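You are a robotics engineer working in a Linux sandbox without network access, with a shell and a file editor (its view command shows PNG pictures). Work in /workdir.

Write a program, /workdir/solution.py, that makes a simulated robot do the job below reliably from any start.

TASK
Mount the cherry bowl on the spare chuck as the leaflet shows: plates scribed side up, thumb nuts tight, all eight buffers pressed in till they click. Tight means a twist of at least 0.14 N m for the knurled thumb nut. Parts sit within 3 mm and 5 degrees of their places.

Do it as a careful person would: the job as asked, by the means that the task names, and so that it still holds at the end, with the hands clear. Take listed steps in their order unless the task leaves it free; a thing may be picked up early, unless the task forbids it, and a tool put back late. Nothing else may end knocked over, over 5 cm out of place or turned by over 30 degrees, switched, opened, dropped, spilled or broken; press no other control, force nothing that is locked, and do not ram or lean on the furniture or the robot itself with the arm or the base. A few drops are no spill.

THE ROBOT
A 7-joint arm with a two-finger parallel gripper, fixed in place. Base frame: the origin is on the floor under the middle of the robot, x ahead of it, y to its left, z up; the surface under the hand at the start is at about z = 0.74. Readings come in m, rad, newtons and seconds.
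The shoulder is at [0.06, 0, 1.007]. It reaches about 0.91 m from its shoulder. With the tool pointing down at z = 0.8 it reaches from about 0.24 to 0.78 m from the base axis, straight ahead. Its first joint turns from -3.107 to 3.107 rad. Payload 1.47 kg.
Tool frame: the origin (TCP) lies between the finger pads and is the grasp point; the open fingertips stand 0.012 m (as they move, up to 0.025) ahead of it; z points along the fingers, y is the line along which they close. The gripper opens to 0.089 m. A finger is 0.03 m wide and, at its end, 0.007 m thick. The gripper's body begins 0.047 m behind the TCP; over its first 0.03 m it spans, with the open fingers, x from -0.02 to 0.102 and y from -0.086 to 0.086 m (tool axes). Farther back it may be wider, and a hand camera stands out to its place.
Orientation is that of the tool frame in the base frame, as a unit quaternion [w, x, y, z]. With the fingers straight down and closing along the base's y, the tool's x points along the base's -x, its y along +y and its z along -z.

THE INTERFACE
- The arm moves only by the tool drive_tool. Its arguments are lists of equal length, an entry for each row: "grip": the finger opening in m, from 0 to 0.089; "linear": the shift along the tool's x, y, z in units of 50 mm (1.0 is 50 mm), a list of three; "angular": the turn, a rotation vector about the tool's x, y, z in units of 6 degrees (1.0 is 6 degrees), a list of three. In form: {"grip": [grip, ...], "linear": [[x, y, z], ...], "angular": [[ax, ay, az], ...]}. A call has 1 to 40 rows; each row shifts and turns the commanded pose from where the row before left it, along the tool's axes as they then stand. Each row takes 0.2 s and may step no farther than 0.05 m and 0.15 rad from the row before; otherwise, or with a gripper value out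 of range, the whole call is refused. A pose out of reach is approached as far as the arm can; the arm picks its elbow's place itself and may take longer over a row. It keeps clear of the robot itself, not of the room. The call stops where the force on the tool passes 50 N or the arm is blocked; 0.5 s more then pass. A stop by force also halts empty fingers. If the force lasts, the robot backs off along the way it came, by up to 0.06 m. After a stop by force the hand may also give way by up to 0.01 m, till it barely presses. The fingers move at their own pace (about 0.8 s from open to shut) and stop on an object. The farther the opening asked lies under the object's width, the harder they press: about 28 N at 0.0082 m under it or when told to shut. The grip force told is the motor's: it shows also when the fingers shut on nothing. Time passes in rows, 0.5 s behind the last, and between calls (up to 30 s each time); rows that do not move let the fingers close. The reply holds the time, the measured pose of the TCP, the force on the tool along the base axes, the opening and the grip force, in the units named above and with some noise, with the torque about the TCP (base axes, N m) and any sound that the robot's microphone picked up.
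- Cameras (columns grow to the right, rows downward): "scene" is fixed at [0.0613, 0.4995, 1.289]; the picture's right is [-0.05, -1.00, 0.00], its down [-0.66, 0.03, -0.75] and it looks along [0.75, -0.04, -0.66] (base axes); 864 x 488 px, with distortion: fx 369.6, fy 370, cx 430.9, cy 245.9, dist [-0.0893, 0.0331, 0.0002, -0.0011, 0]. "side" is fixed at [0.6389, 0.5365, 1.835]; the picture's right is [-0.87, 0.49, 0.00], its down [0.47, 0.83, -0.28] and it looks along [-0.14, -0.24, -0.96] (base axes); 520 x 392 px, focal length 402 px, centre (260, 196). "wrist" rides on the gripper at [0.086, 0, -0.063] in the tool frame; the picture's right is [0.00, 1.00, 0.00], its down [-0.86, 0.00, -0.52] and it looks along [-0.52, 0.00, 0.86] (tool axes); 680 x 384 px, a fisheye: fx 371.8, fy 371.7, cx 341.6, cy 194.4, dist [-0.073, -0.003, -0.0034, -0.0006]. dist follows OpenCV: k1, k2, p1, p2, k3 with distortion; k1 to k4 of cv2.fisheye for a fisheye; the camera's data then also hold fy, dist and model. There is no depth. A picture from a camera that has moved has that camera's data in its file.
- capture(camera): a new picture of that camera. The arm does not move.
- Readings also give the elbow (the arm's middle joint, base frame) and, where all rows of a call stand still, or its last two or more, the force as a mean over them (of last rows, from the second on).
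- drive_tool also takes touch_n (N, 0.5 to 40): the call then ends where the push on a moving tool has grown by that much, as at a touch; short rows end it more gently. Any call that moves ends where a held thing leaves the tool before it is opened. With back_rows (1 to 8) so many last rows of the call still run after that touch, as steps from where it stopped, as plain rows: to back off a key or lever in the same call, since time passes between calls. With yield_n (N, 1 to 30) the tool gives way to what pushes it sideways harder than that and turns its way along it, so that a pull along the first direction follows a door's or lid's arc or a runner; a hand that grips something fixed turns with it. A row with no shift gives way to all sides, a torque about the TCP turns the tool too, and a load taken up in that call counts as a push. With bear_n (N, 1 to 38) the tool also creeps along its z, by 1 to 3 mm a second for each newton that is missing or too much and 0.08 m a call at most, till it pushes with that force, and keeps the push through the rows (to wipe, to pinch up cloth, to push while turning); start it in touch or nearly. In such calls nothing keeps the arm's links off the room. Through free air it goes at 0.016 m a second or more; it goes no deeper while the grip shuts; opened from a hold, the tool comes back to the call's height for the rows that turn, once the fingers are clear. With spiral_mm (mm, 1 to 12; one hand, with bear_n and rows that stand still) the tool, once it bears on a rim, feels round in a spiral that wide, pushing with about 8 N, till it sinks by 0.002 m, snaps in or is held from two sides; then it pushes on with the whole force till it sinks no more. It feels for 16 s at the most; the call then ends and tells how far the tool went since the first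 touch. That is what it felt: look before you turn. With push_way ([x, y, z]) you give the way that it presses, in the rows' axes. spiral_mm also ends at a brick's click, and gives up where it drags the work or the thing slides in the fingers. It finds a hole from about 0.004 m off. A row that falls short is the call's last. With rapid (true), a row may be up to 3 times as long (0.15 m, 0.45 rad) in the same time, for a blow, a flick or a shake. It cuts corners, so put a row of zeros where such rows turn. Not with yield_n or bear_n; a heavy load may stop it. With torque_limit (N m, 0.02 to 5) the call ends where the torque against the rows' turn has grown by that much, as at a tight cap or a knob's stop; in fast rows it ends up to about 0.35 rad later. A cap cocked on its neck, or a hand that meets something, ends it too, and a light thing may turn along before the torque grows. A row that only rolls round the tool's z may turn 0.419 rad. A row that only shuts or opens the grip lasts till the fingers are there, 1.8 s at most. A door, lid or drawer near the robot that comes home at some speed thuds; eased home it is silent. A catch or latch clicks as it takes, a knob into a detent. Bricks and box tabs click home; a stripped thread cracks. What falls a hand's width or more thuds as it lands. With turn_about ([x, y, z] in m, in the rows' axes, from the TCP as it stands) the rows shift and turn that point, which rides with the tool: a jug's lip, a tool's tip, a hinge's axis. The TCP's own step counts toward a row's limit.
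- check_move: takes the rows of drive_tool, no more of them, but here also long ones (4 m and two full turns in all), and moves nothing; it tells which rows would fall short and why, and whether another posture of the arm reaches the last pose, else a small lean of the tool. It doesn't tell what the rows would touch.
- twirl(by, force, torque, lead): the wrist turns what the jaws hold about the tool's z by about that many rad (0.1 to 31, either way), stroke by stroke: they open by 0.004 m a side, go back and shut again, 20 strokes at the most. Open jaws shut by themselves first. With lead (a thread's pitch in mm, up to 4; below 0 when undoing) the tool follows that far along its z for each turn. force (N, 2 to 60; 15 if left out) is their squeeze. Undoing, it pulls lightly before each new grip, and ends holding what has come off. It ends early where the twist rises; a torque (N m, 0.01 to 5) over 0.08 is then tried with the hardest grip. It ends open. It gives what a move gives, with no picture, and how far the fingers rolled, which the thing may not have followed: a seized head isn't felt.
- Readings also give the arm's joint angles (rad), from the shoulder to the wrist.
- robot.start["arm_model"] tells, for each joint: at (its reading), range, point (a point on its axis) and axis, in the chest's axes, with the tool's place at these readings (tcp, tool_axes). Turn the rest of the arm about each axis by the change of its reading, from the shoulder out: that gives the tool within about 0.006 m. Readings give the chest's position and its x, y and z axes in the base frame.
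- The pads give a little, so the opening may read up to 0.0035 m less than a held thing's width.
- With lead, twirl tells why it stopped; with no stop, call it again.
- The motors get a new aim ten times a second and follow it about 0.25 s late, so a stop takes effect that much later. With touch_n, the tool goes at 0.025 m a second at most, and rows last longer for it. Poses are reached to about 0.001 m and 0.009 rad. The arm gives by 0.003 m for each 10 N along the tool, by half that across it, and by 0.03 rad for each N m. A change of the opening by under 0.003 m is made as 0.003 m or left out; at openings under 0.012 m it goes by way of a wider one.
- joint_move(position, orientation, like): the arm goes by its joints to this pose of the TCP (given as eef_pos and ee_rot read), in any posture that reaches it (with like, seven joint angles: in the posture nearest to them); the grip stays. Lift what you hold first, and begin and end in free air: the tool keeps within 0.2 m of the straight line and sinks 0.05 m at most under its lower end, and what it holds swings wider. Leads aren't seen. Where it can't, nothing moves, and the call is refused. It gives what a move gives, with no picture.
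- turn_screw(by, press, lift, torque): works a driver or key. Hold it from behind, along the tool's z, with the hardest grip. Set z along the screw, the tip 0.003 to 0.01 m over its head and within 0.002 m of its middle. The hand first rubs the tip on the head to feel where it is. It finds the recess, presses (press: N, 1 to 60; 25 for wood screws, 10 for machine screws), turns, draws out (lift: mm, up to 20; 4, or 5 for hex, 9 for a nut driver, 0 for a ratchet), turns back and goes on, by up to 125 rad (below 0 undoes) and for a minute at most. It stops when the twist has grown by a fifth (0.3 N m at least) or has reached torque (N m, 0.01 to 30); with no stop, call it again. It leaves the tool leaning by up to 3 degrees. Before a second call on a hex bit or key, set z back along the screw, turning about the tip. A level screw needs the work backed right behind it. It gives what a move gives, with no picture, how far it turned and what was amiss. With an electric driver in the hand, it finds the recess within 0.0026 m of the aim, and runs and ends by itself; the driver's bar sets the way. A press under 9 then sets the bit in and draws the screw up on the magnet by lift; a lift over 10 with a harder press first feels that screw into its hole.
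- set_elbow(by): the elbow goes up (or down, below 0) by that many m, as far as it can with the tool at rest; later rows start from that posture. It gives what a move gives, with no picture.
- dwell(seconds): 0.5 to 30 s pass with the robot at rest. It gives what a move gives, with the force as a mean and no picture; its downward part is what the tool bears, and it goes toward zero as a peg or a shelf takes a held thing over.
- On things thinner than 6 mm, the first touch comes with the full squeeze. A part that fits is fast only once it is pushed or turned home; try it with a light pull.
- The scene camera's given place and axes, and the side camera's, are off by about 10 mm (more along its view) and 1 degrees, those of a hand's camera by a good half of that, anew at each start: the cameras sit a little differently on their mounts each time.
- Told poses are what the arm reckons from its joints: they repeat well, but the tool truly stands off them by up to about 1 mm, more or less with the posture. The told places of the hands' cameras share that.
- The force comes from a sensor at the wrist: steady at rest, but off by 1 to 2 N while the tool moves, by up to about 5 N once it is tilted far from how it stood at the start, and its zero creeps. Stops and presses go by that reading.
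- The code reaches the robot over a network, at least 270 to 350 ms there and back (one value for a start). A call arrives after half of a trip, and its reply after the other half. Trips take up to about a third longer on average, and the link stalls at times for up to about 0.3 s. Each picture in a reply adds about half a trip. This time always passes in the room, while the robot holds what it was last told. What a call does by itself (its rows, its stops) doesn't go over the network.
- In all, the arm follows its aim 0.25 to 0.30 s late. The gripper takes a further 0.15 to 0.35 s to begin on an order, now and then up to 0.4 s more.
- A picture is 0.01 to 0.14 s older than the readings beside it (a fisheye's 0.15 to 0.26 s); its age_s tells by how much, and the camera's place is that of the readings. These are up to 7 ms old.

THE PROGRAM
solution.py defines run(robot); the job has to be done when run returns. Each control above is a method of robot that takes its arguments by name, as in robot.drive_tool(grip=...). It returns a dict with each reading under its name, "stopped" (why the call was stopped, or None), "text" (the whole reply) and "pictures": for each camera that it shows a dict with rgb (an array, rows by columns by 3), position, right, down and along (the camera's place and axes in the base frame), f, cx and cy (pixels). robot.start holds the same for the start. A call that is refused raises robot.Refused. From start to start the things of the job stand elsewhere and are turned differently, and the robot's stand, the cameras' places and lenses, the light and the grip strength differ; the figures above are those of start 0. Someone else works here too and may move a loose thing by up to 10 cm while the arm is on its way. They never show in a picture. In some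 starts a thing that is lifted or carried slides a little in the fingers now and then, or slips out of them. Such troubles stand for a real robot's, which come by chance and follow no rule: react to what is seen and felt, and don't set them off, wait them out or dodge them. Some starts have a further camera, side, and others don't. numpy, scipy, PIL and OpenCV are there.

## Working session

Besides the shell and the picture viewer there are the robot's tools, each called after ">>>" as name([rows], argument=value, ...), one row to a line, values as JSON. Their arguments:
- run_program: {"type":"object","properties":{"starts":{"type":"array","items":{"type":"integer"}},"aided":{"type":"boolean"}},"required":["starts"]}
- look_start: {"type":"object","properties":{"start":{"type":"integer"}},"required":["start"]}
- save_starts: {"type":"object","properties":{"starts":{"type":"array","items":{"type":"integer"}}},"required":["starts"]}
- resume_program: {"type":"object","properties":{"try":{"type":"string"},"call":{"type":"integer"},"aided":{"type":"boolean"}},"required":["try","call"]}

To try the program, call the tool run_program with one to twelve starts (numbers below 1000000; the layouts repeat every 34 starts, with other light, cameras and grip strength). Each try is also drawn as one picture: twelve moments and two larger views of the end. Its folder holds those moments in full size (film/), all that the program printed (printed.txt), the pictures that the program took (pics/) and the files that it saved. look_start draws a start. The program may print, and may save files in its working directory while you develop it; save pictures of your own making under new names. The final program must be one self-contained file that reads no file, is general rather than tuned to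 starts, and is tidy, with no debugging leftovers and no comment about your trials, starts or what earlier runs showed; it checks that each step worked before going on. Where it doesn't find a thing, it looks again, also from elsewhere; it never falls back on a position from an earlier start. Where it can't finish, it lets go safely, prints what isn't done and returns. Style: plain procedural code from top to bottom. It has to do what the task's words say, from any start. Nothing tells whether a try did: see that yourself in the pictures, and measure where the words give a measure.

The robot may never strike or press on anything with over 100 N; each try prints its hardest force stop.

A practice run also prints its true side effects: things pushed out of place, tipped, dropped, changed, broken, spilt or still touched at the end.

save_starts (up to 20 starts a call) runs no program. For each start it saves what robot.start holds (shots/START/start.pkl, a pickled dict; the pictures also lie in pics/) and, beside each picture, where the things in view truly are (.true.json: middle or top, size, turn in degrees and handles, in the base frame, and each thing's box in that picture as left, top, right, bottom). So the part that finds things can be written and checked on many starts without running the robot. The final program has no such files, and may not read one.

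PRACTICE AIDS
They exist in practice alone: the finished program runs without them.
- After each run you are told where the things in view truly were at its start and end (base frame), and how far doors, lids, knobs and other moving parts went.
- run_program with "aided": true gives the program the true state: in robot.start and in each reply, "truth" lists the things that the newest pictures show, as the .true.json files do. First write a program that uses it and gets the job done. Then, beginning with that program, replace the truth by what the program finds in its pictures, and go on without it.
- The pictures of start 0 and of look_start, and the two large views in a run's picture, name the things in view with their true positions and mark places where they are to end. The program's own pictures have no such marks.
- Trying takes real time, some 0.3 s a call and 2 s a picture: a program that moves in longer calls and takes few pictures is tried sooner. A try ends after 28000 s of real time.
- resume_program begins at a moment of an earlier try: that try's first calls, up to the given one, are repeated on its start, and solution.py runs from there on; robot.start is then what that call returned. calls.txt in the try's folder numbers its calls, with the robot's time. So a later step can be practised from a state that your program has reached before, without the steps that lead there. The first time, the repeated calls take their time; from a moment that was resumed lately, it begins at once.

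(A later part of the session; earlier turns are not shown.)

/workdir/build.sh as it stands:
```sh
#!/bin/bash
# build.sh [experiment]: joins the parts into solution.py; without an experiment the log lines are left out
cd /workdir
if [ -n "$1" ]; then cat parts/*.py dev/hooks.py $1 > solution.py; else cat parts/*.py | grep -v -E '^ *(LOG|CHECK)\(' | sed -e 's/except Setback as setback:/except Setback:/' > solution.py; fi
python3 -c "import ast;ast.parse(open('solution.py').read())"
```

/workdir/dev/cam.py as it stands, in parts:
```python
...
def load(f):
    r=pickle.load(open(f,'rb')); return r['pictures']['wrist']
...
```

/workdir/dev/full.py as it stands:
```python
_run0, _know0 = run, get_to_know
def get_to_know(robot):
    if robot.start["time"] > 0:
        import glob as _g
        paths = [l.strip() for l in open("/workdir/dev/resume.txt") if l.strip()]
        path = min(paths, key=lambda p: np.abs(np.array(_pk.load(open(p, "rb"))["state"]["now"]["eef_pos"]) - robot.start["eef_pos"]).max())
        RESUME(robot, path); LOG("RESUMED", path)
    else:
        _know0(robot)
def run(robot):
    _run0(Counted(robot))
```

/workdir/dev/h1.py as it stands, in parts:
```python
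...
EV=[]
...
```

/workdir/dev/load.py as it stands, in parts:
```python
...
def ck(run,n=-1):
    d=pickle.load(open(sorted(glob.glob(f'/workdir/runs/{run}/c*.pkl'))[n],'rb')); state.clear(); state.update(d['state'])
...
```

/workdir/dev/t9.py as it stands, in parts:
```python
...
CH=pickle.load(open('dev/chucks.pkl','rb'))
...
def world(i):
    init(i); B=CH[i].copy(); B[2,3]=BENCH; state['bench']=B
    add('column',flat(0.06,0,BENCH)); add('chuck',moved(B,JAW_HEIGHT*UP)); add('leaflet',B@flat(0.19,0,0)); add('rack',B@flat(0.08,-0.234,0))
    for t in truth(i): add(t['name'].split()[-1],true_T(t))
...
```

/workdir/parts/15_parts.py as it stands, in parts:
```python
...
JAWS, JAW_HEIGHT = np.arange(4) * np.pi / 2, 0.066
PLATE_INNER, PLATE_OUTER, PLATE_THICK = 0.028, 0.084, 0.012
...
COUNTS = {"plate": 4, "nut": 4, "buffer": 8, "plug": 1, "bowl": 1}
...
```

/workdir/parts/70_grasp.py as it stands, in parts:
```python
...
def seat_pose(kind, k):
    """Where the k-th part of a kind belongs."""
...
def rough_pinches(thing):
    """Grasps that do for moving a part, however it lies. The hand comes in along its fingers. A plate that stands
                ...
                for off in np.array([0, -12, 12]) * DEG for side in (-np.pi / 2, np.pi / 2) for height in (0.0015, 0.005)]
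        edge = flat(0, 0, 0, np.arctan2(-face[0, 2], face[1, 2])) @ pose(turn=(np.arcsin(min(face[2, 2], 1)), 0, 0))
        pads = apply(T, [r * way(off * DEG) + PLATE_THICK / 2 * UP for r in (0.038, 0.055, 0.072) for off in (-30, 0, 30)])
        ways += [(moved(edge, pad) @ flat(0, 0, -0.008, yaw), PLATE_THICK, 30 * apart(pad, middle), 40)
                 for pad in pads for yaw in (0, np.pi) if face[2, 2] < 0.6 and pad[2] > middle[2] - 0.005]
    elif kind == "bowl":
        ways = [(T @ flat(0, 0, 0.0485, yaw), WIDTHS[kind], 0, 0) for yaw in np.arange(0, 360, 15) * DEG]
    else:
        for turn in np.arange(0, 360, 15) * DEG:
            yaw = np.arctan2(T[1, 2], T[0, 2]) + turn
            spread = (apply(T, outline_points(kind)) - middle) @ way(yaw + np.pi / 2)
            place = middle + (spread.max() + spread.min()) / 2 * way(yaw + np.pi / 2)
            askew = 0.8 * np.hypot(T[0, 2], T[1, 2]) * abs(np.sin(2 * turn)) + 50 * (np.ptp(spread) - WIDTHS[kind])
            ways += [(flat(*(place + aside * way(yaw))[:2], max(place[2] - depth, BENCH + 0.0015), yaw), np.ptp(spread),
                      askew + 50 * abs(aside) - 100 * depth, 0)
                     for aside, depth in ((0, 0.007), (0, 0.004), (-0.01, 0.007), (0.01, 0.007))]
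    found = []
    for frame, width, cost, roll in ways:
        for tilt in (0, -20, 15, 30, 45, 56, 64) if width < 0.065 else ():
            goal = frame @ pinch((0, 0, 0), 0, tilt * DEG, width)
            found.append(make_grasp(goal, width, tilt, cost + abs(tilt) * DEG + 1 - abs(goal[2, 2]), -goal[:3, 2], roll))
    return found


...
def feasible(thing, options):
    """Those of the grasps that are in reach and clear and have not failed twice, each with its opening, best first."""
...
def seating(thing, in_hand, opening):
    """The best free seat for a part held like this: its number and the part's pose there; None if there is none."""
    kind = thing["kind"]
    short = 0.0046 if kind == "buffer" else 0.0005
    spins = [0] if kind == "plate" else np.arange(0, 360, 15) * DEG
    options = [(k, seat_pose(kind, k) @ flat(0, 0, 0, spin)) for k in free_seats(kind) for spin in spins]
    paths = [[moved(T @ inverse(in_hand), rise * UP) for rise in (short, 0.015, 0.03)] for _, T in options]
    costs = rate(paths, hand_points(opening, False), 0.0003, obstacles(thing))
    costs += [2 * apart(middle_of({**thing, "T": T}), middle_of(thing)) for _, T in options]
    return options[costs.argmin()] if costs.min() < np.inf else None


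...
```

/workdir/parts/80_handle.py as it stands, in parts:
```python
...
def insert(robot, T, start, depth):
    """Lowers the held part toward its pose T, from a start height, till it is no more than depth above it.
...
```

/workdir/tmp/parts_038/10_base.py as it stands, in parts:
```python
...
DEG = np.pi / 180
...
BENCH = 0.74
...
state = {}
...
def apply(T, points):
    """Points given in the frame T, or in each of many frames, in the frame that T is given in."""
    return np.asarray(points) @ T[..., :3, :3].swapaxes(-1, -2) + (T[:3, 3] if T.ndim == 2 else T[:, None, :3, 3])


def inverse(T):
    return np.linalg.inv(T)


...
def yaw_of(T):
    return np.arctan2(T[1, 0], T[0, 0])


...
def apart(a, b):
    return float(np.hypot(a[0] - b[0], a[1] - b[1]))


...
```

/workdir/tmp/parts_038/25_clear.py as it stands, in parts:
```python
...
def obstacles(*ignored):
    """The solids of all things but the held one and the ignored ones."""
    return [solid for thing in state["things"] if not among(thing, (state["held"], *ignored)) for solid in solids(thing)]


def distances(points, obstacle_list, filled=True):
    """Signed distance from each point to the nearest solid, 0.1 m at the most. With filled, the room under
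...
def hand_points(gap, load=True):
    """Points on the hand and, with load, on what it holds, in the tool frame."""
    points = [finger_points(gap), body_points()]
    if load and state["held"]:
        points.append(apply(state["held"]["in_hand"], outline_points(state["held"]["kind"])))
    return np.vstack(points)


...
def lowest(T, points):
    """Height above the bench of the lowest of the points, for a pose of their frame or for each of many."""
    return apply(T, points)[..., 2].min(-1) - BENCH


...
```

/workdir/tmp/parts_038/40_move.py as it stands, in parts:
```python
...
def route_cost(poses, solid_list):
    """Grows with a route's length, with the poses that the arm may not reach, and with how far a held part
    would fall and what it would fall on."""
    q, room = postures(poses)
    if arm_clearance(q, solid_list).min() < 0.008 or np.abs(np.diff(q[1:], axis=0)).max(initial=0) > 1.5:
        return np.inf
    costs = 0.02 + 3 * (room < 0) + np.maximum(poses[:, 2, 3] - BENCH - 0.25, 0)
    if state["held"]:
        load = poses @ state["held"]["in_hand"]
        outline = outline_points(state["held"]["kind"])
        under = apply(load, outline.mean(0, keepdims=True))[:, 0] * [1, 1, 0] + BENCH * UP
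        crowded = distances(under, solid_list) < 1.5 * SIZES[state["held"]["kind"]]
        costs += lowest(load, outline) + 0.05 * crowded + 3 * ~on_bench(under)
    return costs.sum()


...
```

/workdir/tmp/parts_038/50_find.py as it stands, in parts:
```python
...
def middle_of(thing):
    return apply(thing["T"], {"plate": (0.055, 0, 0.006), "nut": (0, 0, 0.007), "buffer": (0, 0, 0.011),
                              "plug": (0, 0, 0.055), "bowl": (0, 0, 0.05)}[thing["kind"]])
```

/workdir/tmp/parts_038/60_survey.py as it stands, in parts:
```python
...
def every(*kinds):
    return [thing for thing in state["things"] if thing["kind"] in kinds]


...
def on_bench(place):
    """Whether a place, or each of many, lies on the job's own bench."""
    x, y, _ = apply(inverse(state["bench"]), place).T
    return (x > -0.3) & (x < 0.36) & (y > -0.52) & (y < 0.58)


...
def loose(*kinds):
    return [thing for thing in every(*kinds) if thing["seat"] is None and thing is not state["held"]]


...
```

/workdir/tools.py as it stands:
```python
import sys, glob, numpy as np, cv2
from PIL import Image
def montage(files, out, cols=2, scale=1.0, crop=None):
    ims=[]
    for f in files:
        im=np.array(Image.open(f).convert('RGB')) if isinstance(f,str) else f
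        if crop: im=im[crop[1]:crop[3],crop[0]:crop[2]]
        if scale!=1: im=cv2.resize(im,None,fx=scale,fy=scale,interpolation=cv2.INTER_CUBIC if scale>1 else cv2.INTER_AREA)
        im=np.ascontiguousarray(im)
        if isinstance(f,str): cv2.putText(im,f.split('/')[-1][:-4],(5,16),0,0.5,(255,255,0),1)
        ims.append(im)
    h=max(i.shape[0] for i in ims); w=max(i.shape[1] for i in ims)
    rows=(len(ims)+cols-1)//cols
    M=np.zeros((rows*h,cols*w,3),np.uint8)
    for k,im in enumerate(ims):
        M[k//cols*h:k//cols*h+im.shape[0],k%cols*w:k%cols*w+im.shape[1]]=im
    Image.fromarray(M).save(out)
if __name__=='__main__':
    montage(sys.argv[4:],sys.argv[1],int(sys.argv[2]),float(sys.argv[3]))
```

View /workdir/tmp/m.png

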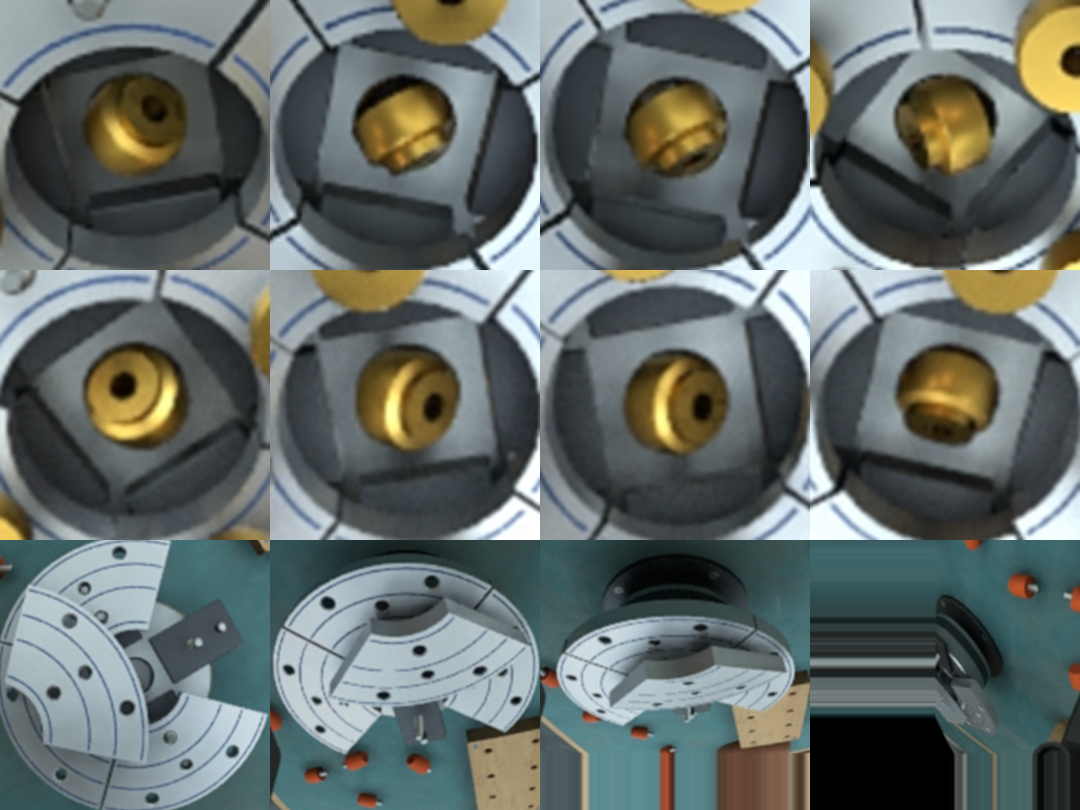

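```bash
cd /workdir && cp -r parts tmp/parts_044 && python3 - <<'E'
import re
p='parts/40_move.py'; s=open(p).read()
s=s.replace("""        costs += lowest(load, outline) + 0.05 * crowded + 3 * ~on_bench(under)
""","""        over_bore = np.linalg.norm((under - seat_pose("plate", 0)[:3, 3])[:, :2], axis=1) < PLATE_INNER + 0.005
        costs += lowest(load, outline) + 0.05 * crowded + 0.5 * over_bore + 3 * ~on_bench(under)
""")
open(p,'w').write(s)
E
grep -n "plan_view" parts/* dev/*.py | head; cat dev/h1.py | head -60; cat dev/load.py; ./LL 044_158 0 100000 | grep -E "PART|LOCATE|NOTE|NO WAY|SETBACK" | head -40
```

```text
parts/30_cam.py:77:def plan_view(view, T, half, step):
dev/t1.py:6:    pixels = plan_view(view, flat(*middle), half, step)
dev/t1.py:31:    im=sample(v['rgb'],plan_view(v,T,0.1,0.0012)); cv2.putText(im,'%d %.2f'%(i,sc),(5,20),0,0.6,(255,255,0),2); ims.append(im)
dev/t2.py:8:    T=flat(*mid); px=plan_view(view,T,half,step)
dev/t4.py:39:    im=sample(v['rgb'],plan_view(v,flat(*c,yw*DEG),0.022,0.0001)); ims.append(gridl(im,0.022,0.022,0.0001))
dev/t4.py:40:v=l4('n0'); im=sample(v['rgb'],plan_view(v,flat(0.493,0.477,0.754),0.022,0.0001)); ims.append(gridl(im,0.022,0.022,0.0001))
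# planner-only harness: perfect sight and perfect moves
exec(open('/workdir/dev/t9.py').read().split("def job")[0])
EV=[]
def LOG(*a):
    if str(a[0]).startswith(('NOTE','NO WAY','SETBACK')): EV.append(' '.join(str(np.round(x,3) if isinstance(x,np.ndarray) else x) for x in a[:3]))
def CHECK(*a): pass
class R:
    class Refused(Exception): pass
def put(T):
    q,room=postures([T]); r=Rotation.from_matrix(T[:3,:3]).as_quat()
    state['now']={**state['now'],'eef_pos':T[:3,3].copy(),'ee_rot':np.roll(r,1),'joint angles':q[0],'text':'','gripper_force':20}
def drive(robot,poses,grip=None,**k):
    if grip is not None: state['now']={**state['now'],'finger_gap':grip}
    if len(poses): put(poses[-1])
    return 'touch' if k.get('touch_n')==2 else None
def holding(): return True
def inspect(robot,thing): thing['sure']=True; return True
def search(robot,turn): pass
def pick(robot,thing,grasp):
    thing['tried'].append(grasp['tool'])
    travel(robot,moved(grasp['tool'],0.04*grasp['back']),grasp['opening']); put(grasp['tool'])
    thing.update(in_hand=inverse(tool())@thing['T'],grasp=grasp); state['held']=thing; state['now']['finger_gap']=grasp['width']
    put(moved(tool(),way_out(thing)+0.02*UP)); thing['tried']=[]; N[0]+=1
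_sd=set_down
def set_down(robot):
    th=state['held']
    if resting_pose(th) is None: EV.append('NOPLACE '+th['kind'])
    _sd(robot); T=th['T']; k=th['kind']; m=middle_of(th)
    lean=90*round(np.arccos(np.clip(T[2,2],-1,1))/(90*DEG))
    if k=='plate' and lean==90: lean=0
    th.update(T=rest(k,m,lean,yaw_of(T) if lean!=90 else np.arctan2(T[1,2],T[0,2])),lean=lean)
def rest(k,m,lean,yaw):
    T=flat(0,0,0,yaw)@pose(turn=(0,np.pi/2,0) if lean==90 else (lean*DEG,0,0))
    T=moved(T,(m-middle_of({'kind':k,'T':T}))*[1,1,0]); P=outline_points(k)
    return moved(T,-lowest(T,P)*UP)
def seat_any(robot,thing,k,T):
    travel(robot,moved(T@inverse(thing['in_hand']),0.03*UP)); put(T@inverse(thing['in_hand'])); release(robot,T,k)
N=[0]
def job(a):
    i,seed=a; world(i); EV.clear(); N[0]=0; state.update(lost=None,clicks=0); t0=time.time(); rnd=np.random.default_rng(seed*100+i)
    state['now']=dict(state['now']); state['now']['text']=''
    while len(every('buffer'))<8:
        m=apply(state['bench'],(rnd.uniform(-0.2,0.17),rnd.uniform(-0.42,0.45),0)); T=rest('buffer',m,90,rnd.uniform(0,7))
        if clearance(T[None],outline_points('buffer'),obstacles())[0]>0.015 and 0.27<apart(m,(0.06,0))<0.72: add('buffer',T)
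    if seed:
        L=loose(*COUNTS)
        for j in rnd.choice(len(L),6,replace=False):
            th=L[j]
            for _ in range(200):
                d=rnd.uniform(0.04,0.1)*way(rnd.uniform(0,7)); lean=th['lean']
                if seed%2==0 and th['kind']!='bowl' and rnd.random()<0.5: lean=rnd.choice([0,180] if th['kind'] in('plate','nut') else [90] if th['kind']=='plug' else [90,180])
                T=rest(th['kind'],middle_of(th)+d,lean,rnd.uniform(0,7))
                c=clearance(T[None],outline_points(th['kind']),obstacles(th))[0]; P=apply(inverse(state['bench']),apply(T,outline_points(th['kind'])))
                if c>0.002 and P[:,0].min()>-0.24 and P[:,1].min()>-0.45 and P[:,1].max()<0.5 and P[:,0].max()<0.3: th.update(T=T,lean=lean); break
    try:
        for kind in COUNTS: seat_all(R,kind,seat_any)
        res='ok'
    except Failed as e:
        res='FAILED %s '%e+' '.join('%s b%s r%.2f lean%s'%(t['kind'],np.round(apply(inverse(state['bench']),middle_of(t))[:2],2),apart(middle_of(t),(0.06,0)),t['lean']) for t in loose(kind))
        pickle.dump(dict(state),open('/workdir/tmp/h_%d_%d.pkl'%a,'wb'))
import pickle, glob, json, numpy as np, sys
sys.path.insert(0,'/workdir')
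import tools
np.set_printoptions(precision=4,suppress=True,linewidth=200)
exec(''.join(open(f).read() for f in sorted(glob.glob('/workdir/parts/*.py'))))
def LOG(*a): pass
def told_camera(w):
    C=np.eye(4); C[:3,:3]=Rotation.from_matrix(np.array([w['right'],w['down'],w['along']]).T).as_matrix(); C[:3,3]=w['position']; return C
def read_pose(r):
    q=r['ee_rot']; return pose(r['eef_pos'],Rotation.from_quat(list(q[1:])+[q[0]]).as_rotvec())
def init(i):
    s=pickle.load(open(f'/workdir/shots/{i%34}/start.pkl','rb'))
    state.clear()
    state['model']={k:np.array(v,float) for k,v in s['arm_model'].items()}; state['model']['chest']=np.array(s['chest position'])
    state['mount']=inverse(read_pose(s))@told_camera(s['pictures']['wrist'])
    state['now']=s; state['things']=[]; state['held']=None; state['grip']=OPEN
    return s
def truth(i):
    T={}
    for c in ('scene','wrist','side'):
        for t in json.load(open(f'/workdir/shots/{i%34}/pics/000_{c}.true.json'))['things']:
            T[(t['name'],tuple(t['centre']))]=t
    return list(T.values())
def lv(run,n,keep=False):
    d=pickle.load(open(f'/workdir/runs/{run}/v{n:03d}.pkl','rb'))
    if not keep: state['mount']=d['mount']
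    v=make_view(d['pic'],d['tool'],d['gap']); v['d']=d; return v
def mont(run,ns,cols=3,scale=0.8,crop=None,out='/workdir/tmp/m.png'):
    ims=[]
    for n in ns:
        im=pickle.load(open(f'/workdir/runs/{run}/v{n:03d}.pkl','rb'))['pic']['rgb'].copy()
        if crop: im=np.ascontiguousarray(im[crop[1]:crop[3],crop[0]:crop[2]])
        cv2.putText(im,str(n),(5,20),0,0.6,(255,255,0),2); ims.append(im)
    tools.montage(ims,out,cols,scale)
def true_T(t):
    k=t['name'].split()[-1]; c=t['centre']; y=t['yaw']*DEG
    if k=='plate': return flat(c[0],c[1],BENCH,y)@pose((-0.0522,0,0))
    if k=='buffer': return lying(np.array(c)+0.0045*way(y),y)
    return flat(c[0],c[1],BENCH,0)
def ck(run,n=-1):
    d=pickle.load(open(sorted(glob.glob(f'/workdir/runs/{run}/c*.pkl'))[n],'rb')); state.clear(); state.update(d['state'])
def sv(run,n):
    d=pickle.load(open(f'/workdir/runs/{run}/v{n:03d}.pkl','rb')); state.clear(); state.update(d['state']); return lv(run,n)
def draw(v,P,s=3,col=(255,0,0),im=None):
    if im is None: im=cv2.resize(v['rgb'],None,fx=s,fy=s,interpolation=cv2.INTER_CUBIC)
    for u in project(v,np.asarray(P)): cv2.circle(im,(int((u[0]+0.5)*s*4),int((u[1]+0.5)*s*4)),4,col,-1,shift=2)
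    return im
def around(v,im,P,half,s=3):
    u=(project(v,np.asarray(P))+0.5)*s
    return cv2.getRectSubPix(im,(2*half*s,2*half*s),(float(u[0]),float(u[1])))
_sv=sv
def sv(run,n):
    v=_sv(run,n)
    for t in state['things']:
        t.setdefault('lean',READY.get(t['kind'])); t.setdefault('sure',True); t.setdefault('tried',[])
    return vls: cannot access '/workdir/runs/044_158*': No such file or directory
sed: can't read /log.txt: No such file or directory
```

```bash
cd /workdir && ls runs | tail -15; cat LL; cat S
```

```text
043_start150
043_start151
043_start152
043_start153
043_start154
044_start155
044_start156
044_start157
044_start158
044_start159
044_start160
044_start161
044_start162
044_start163
044_start164
#!/bin/bash
# LL run from to
d=$(ls -d /workdir/runs/$1* | head -1)
sed -e 's/; the commanded pose[^]]*//' -e 's/ M \[[^]]*\]//' -e 's/: the force on the tool changed by as much as was asked/ TOUCH/' -e "s/, 'push_way': \[[^]]*\]//" -e 's/  */ /g' $d/log.txt | { [ -n "$Q" ] && cat || sed -e 's/ q \[[^]]*\]//'; } | awk -v a=$2 -v b=$3 '{split($2,n,"#"); if (n[2]>=a && n[2]<=b) print}' | grep -v CHECKP | cut -c1-${W:-200}
#!/usr/bin/env python3
import sys,glob,re,os
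pats=sys.argv[1:] or [sorted(glob.glob('/workdir/runs/*'))[-1].split('/')[-1][:3]]
ds=[d for d in sorted(glob.glob('/workdir/runs/*')) if any((p.split('-')[0]<=os.path.basename(d)[:3]<=p.split('-')[-1]) for p in pats)]
for d in ds:
    if not os.path.exists(d+'/log.txt'): print(d,'no log'); continue
    L=open(d+'/log.txt').read().split('\n'); out=[]; n={'direct':0,'aside':0,'spiral':0}; sn=0
    for l in L:
        w=l.split()
        if len(w)<3: continue
        h=w[1]; nums=[float(x) for x in re.findall(r'-?\d+\.?\d*(?:e-\d+)?',' '.join(w[3:]))] if w[2] in('grip','seated','hover') else []
        if w[2]=='snap': sn=w[3]
        if w[2]=='PART': n[w[-1]]=n.get(w[-1],0)+1
        if w[2]=='spiral': n['spiral']+=1
        if w[2]=='counts':
            if re.findall(r'\d+',' '.join(w[3:]))!=['4','4','8','1','1']: out.append(' '.join(w[2:]))
        if w[2] in('SETBACK','NO','NOTE'): out.append(h+' v%s '%sn+' '.join(w[3 if w[2]!='NO' else 2:])[:90])
        if w[2]=='grip' and nums[-1]>0.35 and (max(map(abs,nums[:3]))>2.5 or max(map(abs,nums[3:6]))>3): out.append(h+' v%s grip %s %s'%(sn,w[3],[round(x,1) for x in nums]))
        if w[2]=='seated' and (nums[-1]<0.4 or max(map(abs,nums[:3]))>3): out.append(h+' v%s seated %s %s'%(sn,w[3],[round(x,1) for x in nums]))
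        if 'heard' in l and 'snap' not in l.split('heard')[1][:12]: out.append(h+' '+l[l.index('heard'):][:40])
        if 'passed its limit' in l or 'blocked' in l or 'out of reach' in l: out.append(h+' v%s '%sn+l[l.index("['") if "['" in l else l.index('["') if '["' in l else 0:][:90]) if w[2]!='SETBACK' else 0
        if 'Error' in l or 'Failed' in l and 'raise' not in l: out.append(l[:150])
    last=[l for l in L if re.match(r'\d+ #',l)][-1].split()
    print(os.path.basename(d),last[0],last[1],n,open(d+'/printed.txt').read().strip().split('\n')[-1][:80] if os.path.exists(d+'/printed.txt') else '')
    m=int(os.environ.get('N',8))
    for o in out[:m]: print('     ',o)
    if len(out)>m: print('      ... %d more'%(len(out)-m))
```

```bash
cd /workdir && N=14 ./S 044 | grep -A14 -E "start(157|158|162)" | cut -c1-170; grep -E "LOCATE" runs/044_start158/log.txt | tail -3;  grep -E "LOCATE" runs/044_start162/log.txt | tail -3
```

```text
044_start157 1617 #500 {'direct': 5, 'aside': 3, 'spiral': 0} Not done: bowl, 1 of 1.
      #92 v27 testdrop plate [-0.105, 0.072, 0.096]
      #93 heard: thud']
      #94 v27 the plate slipped out of the fingers
      #111 v33 drag plate [-0.0104, 0.0591, 0.0] [0.0, -0.0, -1.0]
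      #168 v47 testdrop plate [-0.007, 0.041, 0.106]
      #170 v47 the plate slipped out of the fingers
      #246 v76 refused joint_move it found no way there; nothing moved
      #253 v79 refused joint_move it found no way there; nothing moved
      #265 v84 uncover
      #272 v85 testdrop bowl [-0.172, -0.401, 0.069]
      #274 v85 the bowl slipped out of the fingers
      #434 v146 uncover
      #482 v161 ["out of reach, approached as far as the arm can: row 1 (row 1: the arm would meet the rob
      #482 v161 look the arm did not get to its goal (out of reach)
--
044_start158 2702 #723 {'direct': 12, 'aside': 36, 'spiral': 0} Not done: bowl, 1 of 1.
      #35 v15 refused joint_move it found no way there; nothing moved
      #49 v19 testdrop plug [-0.106, 0.099, 0.076]
      #51 v19 the plug slipped out of the fingers
      #100 v28 testdrop plate [-0.078, -0.011, 0.107]
      #102 v28 the plate slipped out of the fingers
      #142 v37 testdrop plate [-0.196, -0.09, 0.061]
      #144 v37 the plate slipped out of the fingers
      #289 v70 testdrop nut [0.103, 0.12, 0.027]
      #291 v70 the nut slipped out of the fingers
      #420 v91 testdrop nut [-0.011, -0.001, 0.111]
      #422 v91 the nut slipped out of the fingers
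      #443 v100 NO WAY None
      #452 v104 NO WAY None
      #461 v108 NO WAY None
--
044_start162 2518 #639 {'direct': 10, 'aside': 33, 'spiral': 0} Not done: bowl, 1 of 1.
      #116 v33 testdrop plate [0.041, 0.125, 0.09]
      #118 v33 the plate slipped out of the fingers
      #134 v39 drag plate [0.0104, 0.0591, 0.0] [0.0, 0.0, -1.0]
      #160 v45 testdrop plate [0.056, -0.003, 0.105]
      #162 v45 the plate slipped out of the fingers
      #310 v74 testdrop nut lowering [0.002, -0.043, 0.092]
      #312 v74 the nut slipped out of the fingers
      #362 v89 testdrop nut [0.011, -0.015, 0.11]
      #364 v89 the nut slipped out of the fingers
      #386 v98 NO WAY None
      #396 v102 NO WAY None
      #405 v106 NO WAY None
      #414 v110 NO WAY None
      #424 v114 NO WAY None
2625 #702 LOCATE nut 0.2942 None [0.3485, 0.4377, 0.8028] 159.7425
2662 #711 LOCATE nut 0.2793 None [0.3481, 0.436, 0.801] 122.5068
2702 #722 LOCATE nut 0.2904 None [0.349, 0.4375, 0.8021] 153.7504
2444 #620 LOCATE nut 0.3069 None [0.4886, 0.2962, 0.8035] 157.8646
2482 #629 LOCATE nut 0.3081 None [0.4884, 0.2963, 0.801] 39.0908
2518 #638 LOCATE nut 0.3097 None [0.4886, 0.296, 0.8036] 165.9746
```

```bash
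cd /workdir && python3 - <<'E'
p='parts/70_grasp.py'; s=open(p).read()
s=s.replace("""    else:
        for turn in np.arange(0, 360, 15) * DEG:
            yaw = np.arctan2(T[1, 2], T[0, 2]) + turn""","""    else:
        holds = [(0, 0.007), (0, 0.004), (-0.01, 0.007), (0.01, 0.007)]
        if apart(middle, seat_pose("plug", 0)[:3, 3]) < PLATE_INNER:
            holds += [(0, -0.002), (0, middle[2] - BENCH - JAW_HEIGHT - 0.0012)]
        for turn in np.arange(0, 360, 15) * DEG:
            yaw = np.arctan2(T[1, 2], T[0, 2]) + turn""")
s=s.replace("""                      askew + 50 * abs(aside) - 100 * depth, 0)
                     for aside, depth in ((0, 0.007), (0, 0.004), (-0.01, 0.007), (0.01, 0.007))]""","""                      askew + 50 * abs(aside) - 100 * depth, 0) for aside, depth in holds]""")
s=s.replace("""    costs += [2 * apart(middle_of({**thing, "T": T}), middle_of(thing)) for _, T in options]
""","""    costs += [(-4 if kind == "plate" else 2) * apart(middle_of({**thing, "T": T}), middle_of(thing)) for _, T in options]
""")
s=s.replace('''    """The best free seat for a part held like this: its number and the part's pose there; None if there is none."""''',
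'''    """The best free seat for a part held like this: its number and the part's pose there; None if there is none.
    Plates go to the far seats first, so that they need not be carried over each other."""''')
open(p,'w').write(s)
E
cat > dev/t_bore.py <<'E'
exec(open('/workdir/dev/load.py').read())
for run in ('044_start158','044_start162'):
  for n in (-2,-4,-7):
    ck(run,n)
    for th in loose('nut'):
        o=feasible(th,rough_pinches(th))
        print(run,n,middle_of(th),th['lean'],np.round(np.arccos(th['T'][2,2])/DEG),len(o),[(round(g['cost'],2),round(g['width'],4),g['opening'],np.round(g['tool'][2,2],2),round(lowest(g['tool'],hand_points(g['width']))+BENCH,4)) for g in o[:3]])
E
python3 dev/t_bore.py; ls runs/044_start158/c*.pkl | sed -n 18,26p; ls runs/044_start162/c*.pkl | sed -n 14,22p
```

```text
044_start158 -2 [0.3485 0.4377 0.8028] None 160.0 0 []
044_start158 -4 [0.3487 0.438  0.8029] None 161.0 0 []
044_start158 -7 [0.349  0.4377 0.8019] None 154.0 0 []
044_start162 -2 [0.4886 0.2962 0.8035] None 158.0 0 []
044_start162 -4 [0.4883 0.2959 0.8034] None 155.0 0 []
044_start162 -7 [0.4885 0.296  0.8037] None 158.0 0 []
runs/044_start158/c0366.pkl
runs/044_start158/c0399.pkl
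runs/044_start158/c0411.pkl
runs/044_start158/c0424.pkl
runs/044_start158/c0443.pkl
runs/044_start158/c0452.pkl
runs/044_start158/c0461.pkl
runs/044_start158/c0472.pkl
runs/044_start158/c0481.pkl
runs/044_start162/c0314.pkl
runs/044_start162/c0342.pkl
runs/044_start162/c0366.pkl
runs/044_start162/c0386.pkl
runs/044_start162/c0396.pkl
runs/044_start162/c0405.pkl
runs/044_start162/c0414.pkl
runs/044_start162/c0424.pkl
runs/044_start162/c0433.pkl
```

```bash
cd /workdir && cat > dev/t_bore.py <<'E'
exec(open('/workdir/dev/load.py').read())
for run in ('044_start158','044_start162'):
  for n in (-2,):
    ck(run,n)
    for th in loose('nut'):
        o=rough_pinches(th); ob=obstacles(th)
        res=[]
        for g in o:
            P=hand_points(g['width']+0.007,False)
            d=distances(apply(g['tool'],P),ob,False); k=d.argmin()
            res.append((d[k],g['width'],g['tool'][2,2],P[k],apply(inverse(every('chuck')[0]['T']),apply(g['tool'],P[k]))))
        res.sort(key=lambda r:-r[0])
        for r in res[:5]: print(run,r)
E
python3 dev/t_bore.py
```

```text
044_start158 (np.float64(0.0007017655451075936), np.float64(0.02374608310879149), np.float64(-0.7071067811865474), array([-0.016 ,  0.0224,  0.0248]), array([-0.0024, -0.0219,  0.0007]))
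044_start158 (np.float64(0.0006993059087283563), np.float64(0.02363796055914425), np.float64(-0.7071067811865476), array([-0.016 ,  0.0223,  0.0248]), array([0.0096, 0.0207, 0.0007]))
044_start158 (np.float64(0.0006922868792848006), np.float64(0.023329266831106858), np.float64(-0.7071067811865475), array([-0.016 ,  0.0222,  0.0249]), array([-0.0016,  0.0224,  0.0007]))
044_start158 (np.float64(0.0006732783165395188), np.float64(0.022492242332393428), np.float64(-0.7071067811865475), array([-0.016 ,  0.0217,  0.0249]), array([ 0.009 , -0.0197,  0.0007]))
044_start158 (np.float64(0.0004865273243706142), np.float64(0.021993954567780534), np.float64(-1.0), array([-0.016 ,  0.0215,  0.0249]), array([-0.0001,  0.0275,  0.0014]))
044_start162 (np.float64(0.0008643320138072043), np.float64(0.02245819429356298), np.float64(-0.8660254037844387), array([0.0053, 0.0217, 0.0249]), array([-0.0215, -0.0165,  0.0116]))
044_start162 (np.float64(0.0007096190252156047), np.float64(0.02409112980674985), np.float64(-0.7071067811865475), array([-0.016 ,  0.0225,  0.0248]), array([0.0116, 0.0199, 0.0007]))
044_start162 (np.float64(0.0007057187304431193), np.float64(0.023919803426519705), np.float64(-0.7071067811865474), array([-0.016 ,  0.0225,  0.0248]), array([ 0.0056, -0.0212,  0.0007]))
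044_start162 (np.float64(0.0006401470503391953), np.float64(0.02412207228617936), np.float64(-0.7071067811865475), array([0.    , 0.0296, 0.0128]), array([0.0054, 0.0297, 0.0205]))
044_start162 (np.float64(0.0005718869210305459), np.float64(0.02386789952477702), np.float64(-0.7071067811865475), array([ 0.0107, -0.0224,  0.0248]), array([0.0043, 0.0293, 0.0196]))
```

```bash
cd /workdir && sed -i 's/holds += \[(0, -0.002), (0, middle\[2\] - BENCH - JAW_HEIGHT - 0.0012)\]/holds += [(0, middle[2] - BENCH - JAW_HEIGHT - 0.0019)]/' parts/70_grasp.py && cat > dev/t_bore.py <<'E'
exec(open('/workdir/dev/load.py').read())
for run in ('044_start158','044_start162'):
  for n in (-2,-4,-7):
    ck(run,n)
    for th in loose('nut'):
        o=feasible(th,rough_pinches(th))
        print(run,n,middle_of(th),th['lean'],np.round(np.arccos(th['T'][2,2])/DEG),len(o),[(round(float(g['cost']),2),round(float(g['width']),4),g['opening'],float(np.round(g['tool'][2,2],2)),round(float(lowest(g['tool'],hand_points(g['width']))+BENCH),4)) for g in o[:3]])
E
python3 dev/t_bore.py; cat dev/resume.txt; sed -n 360,370p runs/044_start162/calls.txt | cut -c1-150; ./LL 044_start162 360 368
```

```text
044_start158 -2 [0.3485 0.4377 0.8028] None 160.0 1 [(4.62, 0.0237, 0.031, -0.71, 0.8072)]
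044_start158 -4 [0.3487 0.438  0.8029] None 161.0 0 []
044_start158 -7 [0.349  0.4377 0.8019] None 154.0 1 [(4.48, 0.0236, 0.031, -0.71, 0.8072)]
044_start162 -2 [0.4886 0.2962 0.8035] None 158.0 0 []
044_start162 -4 [0.4883 0.2959 0.8034] None 155.0 1 [(3.66, 0.0241, 0.031, -0.71, 0.8072)]
044_start162 -7 [0.4885 0.296  0.8037] None 158.0 3 [(3.64, 0.0238, 0.031, -0.71, 0.8072), (3.78, 0.0226, 0.029, -0.71, 0.8072), (3.84, 0.0226, 0.029, -0.56, 0.8071)]
/workdir/runs/033_start39/c0103.pkl
/workdir/runs/033_start37/c0774.pkl
/workdir/runs/033_start68/c0669.pkl
/workdir/runs/033_start93/c0671.pkl
360 1420.0 s drive_tool
361 1422.2 s drive_tool
362 1428.4 s drive_tool
363 1429.8 s drive_tool
364 1431.3 s drive_tool
365 1432.3 s drive_tool
366 1434.0 s drive_tool
367 1440.8 s drive_tool
368 1442.4 s joint_move
369 1442.7 s capture
370 1449.6 s drive_tool
1419 #360 drive 2 [0.4026, 0.4235, 0.7684] F [0.5, -0.7, 0.4] gap 0.0221 28.1 
1420 #361 drive 6 {'touch_n': 20} [0.4024, 0.4237, 0.7884] F [0.5, -0.8, -0.3] gap 0.0221 27.5 
1422 #361 route 14 2.002
1422 #362 drive 16 [0.505, 0.2939, 0.8712] F [0.5, -0.7, -0.2] gap 0.0221 28.3 
1428 #362 NOTE testdrop nut [0.011, -0.015, 0.11]
1428 #363 drive 3 [0.5175, 0.2671, 0.8647] F [0.5, -0.7, 0.3] gap 0.028 0.0 
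1430 #364 drive 1 [0.5174, 0.2673, 0.8648] F [0.6, -0.7, 0.2] gap 0.0361 0.0 
1431 #364 SETBACK the nut slipped out of the fingers
1431 #365 drive 1 [0.5174, 0.2673, 0.8648] F [0.6, -0.6, 0.2] gap 0.0361 0.1 
1432 #366 drive 4 [0.517, 0.2671, 0.9052] F [0.5, -0.7, 0.2] gap 0.0361 0.0 
1434 #366 route 12 0.24
1434 #367 drive 29 [0.5884, 0.2697, 0.9387] F [0.4, -0.8, 0.1] gap 0.0888 0.2 
1441 #368 joint 0 {'position': [0.588, 0.27, 0.939], 'orientation': [0.0, 1.0, 0.001, 0.0], 'like': [0.472, 0.439, 0.0, 1.538, -0.0, 1.164, 0.47]} [0.5889, 0.2698, 0.9386] F [0.4, -0.8, 0.3] gap 0.088
```

```bash
cd /workdir && python3 - <<'E'
p='parts/40_move.py'; s=open(p).read()
s=s.replace("""        over_bore = np.linalg.norm((under - seat_pose("plate", 0)[:3, 3])[:, :2], axis=1) < PLATE_INNER + 0.005
        costs += lowest(load, outline) + 0.05 * crowded + 0.5 * over_bore + 3 * ~on_bench(under)
""","""        over_chuck = np.maximum(1 - np.linalg.norm(under - state["bench"][:3, 3], axis=1) / PLATE_OUTER, 0)
        costs += lowest(load, outline) + 0.05 * crowded + over_chuck + 3 * ~on_bench(under)
""")
open(p,'w').write(s)
p='parts/30_cam.py'; s=open(p).read()
i=s.index("\n\ndef plan_view"); s=s[:i]
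open(p,'w').write(s)
E
tail -4 parts/30_cam.py; sed -n 60,80p dev/h1.py; nproc
cat > dev/t_route.py <<'E'
exec(open('/workdir/dev/h1.py').read().split("if __name__")[0].split("import multiprocessing")[0].split("from multiprocessing")[0])
E
```

```text
def tip_reach(gap):
    """How far the fingertips stand ahead of the TCP at this opening."""
    return np.sqrt(0.055 ** 2 - (gap / 2 - 0.009) ** 2) - 0.0298
        pickle.dump(dict(state),open('/workdir/tmp/h_%d_%d.pkl'%a,'wb'))
    return '%s %s picks %d %.0fs | %s'%(a,res,N[0],time.time()-t0,' | '.join(EV[:7])[:400])
if __name__=='__main__':
    from multiprocessing import Pool
    A=eval(sys.argv[1])
    for r in Pool(int(sys.argv[2])).imap(job,A): print(r,flush=True)
2
```

```bash
cd /workdir && python3 - <<'E'
s=open('dev/h1.py').read()
s=s.replace("N=[0]\n","""N=[0]; NEAR=[]
_drive=drive
def drive(robot,poses,grip=None,**k):
    th=state['held']
    if th and len(poses)>5:
        c=state['bench'][:3,3]; r=[apart(middle_of({**th,'T':P@th['in_hand']}),c) for P in poses]
        NEAR.append((th['kind'][0],len(poses),round(min(r)*1000)))
    return _drive(robot,poses,grip,**k)
""").replace("    return '%s %s picks","    EV.insert(0,' '.join('%s%d/%d'%n for n in NEAR)); NEAR.clear()\n    return '%s %s picks")
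open('dev/h2.py','w').write(s)
E
OMP_NUM_THREADS=1 timeout 550 python3 dev/h2.py "[(i,0) for i in range(0,34,3)]" 2
```

```text
(0, 0) FAILED not all nuts could be seated nut b[0.22 0.18] r0.78 lean0 picks 11 55s | b16/112 b17/127 p36/55 p62/55 p20/55 p23/217 p44/51 n32/40 n56/40 n37/216 n41/40 | NOTE drag plate [-0.01  -0.059  0.   ] | NO WAY None | NO WAY None | NO WAY None | NO WAY None | NO WAY None
(3, 0) ok picks 22 83s | b8/117 p39/55 p43/53 p54/49 p57/54 n42/40 n32/40 n43/40 n34/277 n46/40 b29/74 b54/74 b23/74 b77/49 b91/55 b18/137 b17/132 b36/74 b58/74 b29/74 p29/0 b46/0 | NOTE drag plate [-0.03  -0.052  0.   ] | NOTE drag plate [-0.046 -0.039  0.   ]
(6, 0) ok picks 26 103s | p10/110 n10/114 n8/124 b10/103 p47/55 p45/55 p51/46 p27/55 n33/40 n57/40 n27/40 n33/40 b36/74 b27/74 b26/74 b17/126 b12/168 b7/208 b8/209 b35/74 b63/74 b31/74 b67/74 b53/74 p39/0 b50/0
(9, 0) ok picks 27 107s | p29/106 b32/110 b18/105 b15/124 p51/55 p35/55 p39/55 p21/358 p33/55 n11/40 n27/40 n42/40 n49/20 b40/74 b27/133 b63/106 b11/170 b21/270 b39/74 b38/74 b54/74 b49/74 b41/74 b46/74 b40/74 p42/0 b42/0
(12, 0) ok picks 24 89s | p11/117 p41/52 b10/104 p25/55 p58/55 p32/55 n29/40 n44/40 n54/40 n43/34 b37/74 b38/74 b41/74 b26/74 b35/135 b15/384 b11/398 b56/73 b39/74 b83/55 b30/74 p41/0 b52/0 | SETBACK there was no clear way for the arm | SETBACK there was no clear way for the arm | SETBACK there was no clear way for the arm | SETBACK there was no clear way for the arm
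(15, 0) ok picks 25 85s | b47/160 b17/102 p42/55 p46/55 p29/55 p63/55 n24/40 n37/40 n48/40 n36/36 b47/74 b55/74 b6/204 b23/211 b29/267 b26/376 b13/364 b38/69 b48/74 b33/74 b25/66 b81/74 b51/74 p29/0 b53/0
(18, 0) ok picks 26 87s | p32/99 b9/111 b34/104 p41/55 p42/55 p28/55 p38/147 p44/51 n23/40 n35/40 n31/265 n35/376 n37/40 n50/33 b41/74 b25/74 b61/74 b28/74 b10/155 b12/216 b44/74 b55/74 b42/74 b50/55 p16/0 b25/0
(21, 0) ok picks 25 92s | b22/113 b10/116 p34/55 p48/55 p33/55 p60/22 n30/40 n33/40 n55/40 n62/24 b40/74 b19/74 b7/146 b18/179 b18/175 b29/138 b25/74 b29/74 b25/74 b80/70 b63/74 b7/177 b33/74 p39/0 b32/0
(24, 0) ok picks 27 92s | p41/88 b16/100 p41/53 p47/55 p58/55 p20/214 p33/55 n25/40 n31/40 n43/40 n30/305 n58/27 b35/74 b30/74 b35/74 b11/132 b11/225 b18/220 b9/382 b35/74 b66/73 b37/74 b33/74 b8/156 b46/74 p37/0 b50/0
(27, 0) ok picks 28 92s | n13/105 b11/115 p42/51 p24/55 p58/55 p24/337 p21/55 n18/40 n37/242 n24/420 n35/40 n42/40 n41/31 b42/74 b29/74 b32/134 b7/138 b30/168 b11/260 b11/353 b39/74 b37/74 b58/74 b48/67 b41/74 b19/62 p37/0 b47/0
(30, 0) ok picks 28 93s | p22/98 b30/105 p42/55 p56/55 p26/55 p38/203 p29/55 n13/40 n20/40 n34/40 n47/17 b7/146 b43/150 b32/135 b24/254 b27/327 b26/348 b7/364 b40/74 b31/74 b34/74 b38/74 b67/72 b16/70 b28/74 b39/73 p31/0 b18/0 | NOTE drag plate [-0.01  -0.059  0.   ]
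(33, 0) ok picks 25 84s | b17/116 b13/128 p48/55 p45/55 p49/55 p30/55 n13/40 n28/40 n45/40 n25/313 n47/35 b28/74 b42/74 b9/171 b29/200 b37/126 b25/272 b59/74 b54/71 b55/74 b29/74 b26/74 b39/74 p29/0 b23/0 | NOTE drag plate [-0.056 -0.021  0.   ] | NOTE drag plate [-0.03  -0.052  0.   ]
```

```bash
cd /workdir && cat dev/t9.py | head -30; mkdir -p tmp/old && sed 's#/workdir/parts/#/workdir/tmp/parts_044/#' dev/load.py > tmp/old/load.py && sed 's#/workdir/dev/load.py#/workdir/tmp/old/load.py#' dev/t9.py > tmp/old/t9.py && sed 's#/workdir/dev/t9.py#/workdir/tmp/old/t9.py#' dev/h2.py > tmp/old/h2.py && OMP_NUM_THREADS=1 timeout 550 python3 tmp/old/h2.py "[(0,0),(12,0),(3,0),(21,0)]" 2
```

```text
exec(open('/workdir/dev/load.py').read())
import time
CH=pickle.load(open('dev/chucks.pkl','rb'))
CH[19]=flat(0.5042,0.1124,BENCH); CH[27]=flat(0.5544,-0.0383,BENCH)
def world(i):
    init(i); B=CH[i].copy(); B[2,3]=BENCH; state['bench']=B
    add('column',flat(0.06,0,BENCH)); add('chuck',moved(B,JAW_HEIGHT*UP)); add('leaflet',B@flat(0.19,0,0)); add('rack',B@flat(0.08,-0.234,0))
    for t in truth(i): add(t['name'].split()[-1],true_T(t))
def job(i):
    world(i); out=[]; t0=time.time(); n=[0,0,0]
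    for th in loose(*COUNTS):
        if useful_grasp(th): n[0]+=1; continue
        gs=feasible(th,rough_pinches(th)); m=middle_of(th); b=apply(inverse(state['bench']),m)
        if gs:
            n[1]+=1
            th.update(in_hand=inverse(gs[0]['tool'])@th['T'],grasp=gs[0]); state['held']=th
            if resting_pose(th) is None: out.append('NOPLACE '+th['kind'])
            state['held']=None
            if gs[0]['cost']>2.0: out.append('(%s %.1f)'%(th['kind'],gs[0]['cost']))
            continue
        n[2]+=1; out.append('%s r%.2f b(%.2f,%.2f)'%(th['kind'],apart(m,(0.06,0)),b[0],b[1]))
    return '%d %s %.0fs %s'%(i,n,time.time()-t0,' | '.join(out))
if __name__=='__main__':
    from multiprocessing import Pool
    for r in Pool(2).imap(job,[i for i in range(34) if i in CH]): print(r,flush=True)
(0, 0) FAILED not all nuts could be seated nut b[0.22 0.18] r0.78 lean0 picks 11 52s | b16/112 b17/127 p15/55 p30/55 p25/55 p23/217 p23/12 n32/40 n44/40 n37/216 n20/36 | NOTE drag plate [-0.01  -0.059  0.   ] | NO WAY None | NO WAY None | NO WAY None | NO WAY None | NO WAY None
(12, 0) ok picks 24 88s | p11/117 p15/52 b9/104 p23/52 p52/55 p37/26 n19/40 n44/40 n33/40 n43/34 b28/74 b38/74 b41/74 b36/74 b35/135 b15/384 b11/398 b45/24 b39/74 b72/22 b30/74 p20/0 b52/0 | SETBACK there was no clear way for the arm | SETBACK there was no clear way for the arm | SETBACK there was no clear way for the arm | SETBACK there was no clear way for the arm
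(3, 0) ok picks 22 78s | b8/117 p15/51 p20/54 p25/55 p35/26 n31/40 n22/40 n22/40 n29/277 n35/7 b29/74 b54/74 b23/74 b77/49 b91/55 b18/137 b17/132 b36/74 b58/74 b29/74 p29/0 b25/0 | NOTE drag plate [-0.03  -0.052  0.   ] | NOTE drag plate [-0.046 -0.039  0.   ]
(21, 0) ok picks 25 86s | b22/113 b10/116 p27/55 p31/55 p27/55 p39/6 n30/40 n24/40 n34/24 n41/16 b40/74 b19/74 b7/146 b18/179 b18/175 b29/138 b25/74 b29/74 b25/74 b80/70 b63/74 b7/177 b33/74 p18/0 b32/0
```

```bash
cd /workdir && cat > dev/t_x.py <<'E'
exec(open('/workdir/dev/t9.py').read().split("def job")[0])
world(0)
print(state['bench'][:3,3],yaw_of(state['bench']))
for t in loose(*COUNTS): print(t['kind'],middle_of(t),apply(inverse(state['bench']),middle_of(t))[:2],round(apart(middle_of(t),(0.06,0)),3))
for i in range(34):
    if i not in CH: print(i,'-'); continue
    world(i); print(i,[(t['kind'],round(apart(middle_of(t),(0.06,0)),2)) for t in loose(*COUNTS) if apart(middle_of(t),(0.06,0))>0.7])
E
python3 dev/t_x.py; ls runs | grep -E "start(0|34|68|102|136)$"
```

```text
[0.5063 0.2182 0.74  ] 0.0
plate [0.4442 0.3646 0.746 ] [-0.0621  0.1464] 0.53
plate [0.621  0.4178 0.746 ] [0.1146 0.1996] 0.699
plate [0.3792 0.5245 0.746 ] [-0.1271  0.3063] 0.614
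plate [0.618  0.6271 0.746 ] [0.1117 0.4089] 0.839
plug [0.429 0.058 0.795] [-0.0773 -0.1602] 0.374
bowl [ 0.442 -0.078  0.79 ] [-0.0643 -0.2962] 0.39
nut [0.493 0.477 0.747] [-0.0133  0.2588] 0.644
nut [0.725 0.403 0.747] [0.2187 0.1848] 0.778
nut [0.498 0.523 0.747] [-0.0083  0.3048] 0.682
nut [0.522 0.593 0.747] [0.0157 0.3748] 0.752
buffer [0.4918 0.0921 0.749 ] [-0.0145 -0.1261] 0.442
buffer [0.6399 0.172  0.749 ] [ 0.1336 -0.0461] 0.605
buffer [0.6304 0.1233 0.749 ] [ 0.1241 -0.0949] 0.584
buffer [0.666 0.024 0.749] [ 0.1597 -0.1942] 0.606
buffer [0.4264 0.1258 0.749 ] [-0.0799 -0.0924] 0.387
buffer [ 0.5826 -0.2069  0.749 ] [ 0.0762 -0.425 ] 0.562
0 [('plate', 0.84), ('nut', 0.78), ('nut', 0.75)]
1 [('plate', 0.74), ('plug', 0.74)]
2 [('plate', 0.74)]
3 [('plate', 0.79), ('nut', 0.72)]
4 [('plate', 0.74), ('plate', 0.72), ('nut', 0.84)]
5 [('buffer', 0.72), ('buffer', 0.72)]
6 []
7 [('nut', 0.73), ('nut', 0.71), ('buffer', 0.71)]
8 [('plate', 0.78), ('nut', 0.7), ('buffer', 0.81)]
9 [('plate', 0.74), ('buffer', 0.74)]
10 [('plate', 0.71), ('buffer', 0.73)]
11 []
12 []
13 [('plug', 0.74), ('buffer', 0.73)]
14 [('plate', 0.74), ('buffer', 0.72), ('buffer', 0.72)]
15 [('buffer', 0.78)]
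16 [('plate', 0.77), ('buffer', 0.81), ('buffer', 0.76)]
17 [('nut', 0.74), ('nut', 0.74), ('buffer', 0.8)]
18 [('plate', 0.72), ('nut', 0.73), ('nut', 0.73), ('buffer', 0.73), ('buffer', 0.84)]
19 [('plate', 0.73)]
20 [('nut', 0.71), ('nut', 0.72), ('nut', 0.79), ('buffer', 0.74)]
21 []
22 [('plate', 0.72), ('nut', 0.75), ('buffer', 0.75)]
23 [('plug', 0.71)]
24 []
25 [('plug', 0.71)]
26 [('buffer', 0.73), ('buffer', 0.83), ('buffer', 0.78)]
27 [('plate', 0.73), ('nut', 0.73), ('nut', 0.73)]
28 [('nut', 0.73), ('buffer', 0.74)]
29 -
30 [('plate', 0.8), ('buffer', 0.86), ('buffer', 0.76), ('buffer', 0.75)]
31 []
32 [('plug', 0.72), ('nut', 0.71), ('buffer', 0.72), ('buffer', 0.82)]
33 [('plate', 0.7), ('plate', 0.76), ('nut', 0.79), ('buffer', 0.78)]
003_start0
004_start0
005_start0
006_start0
007_start0
008_start0
009_start0
010_start0
011_start0
012_start0
013_start0
014_start0
015_start0
016_start0
017_start0
024_start34
027_start34
033_start68
035_start68
038_start102
```

```bash
cd /workdir && printf "/workdir/runs/044_start162/c0366.pkl\n/workdir/runs/044_start158/c0424.pkl\n" > dev/resume.txt && ./build.sh dev/full.py
```

```text
(no output)
```

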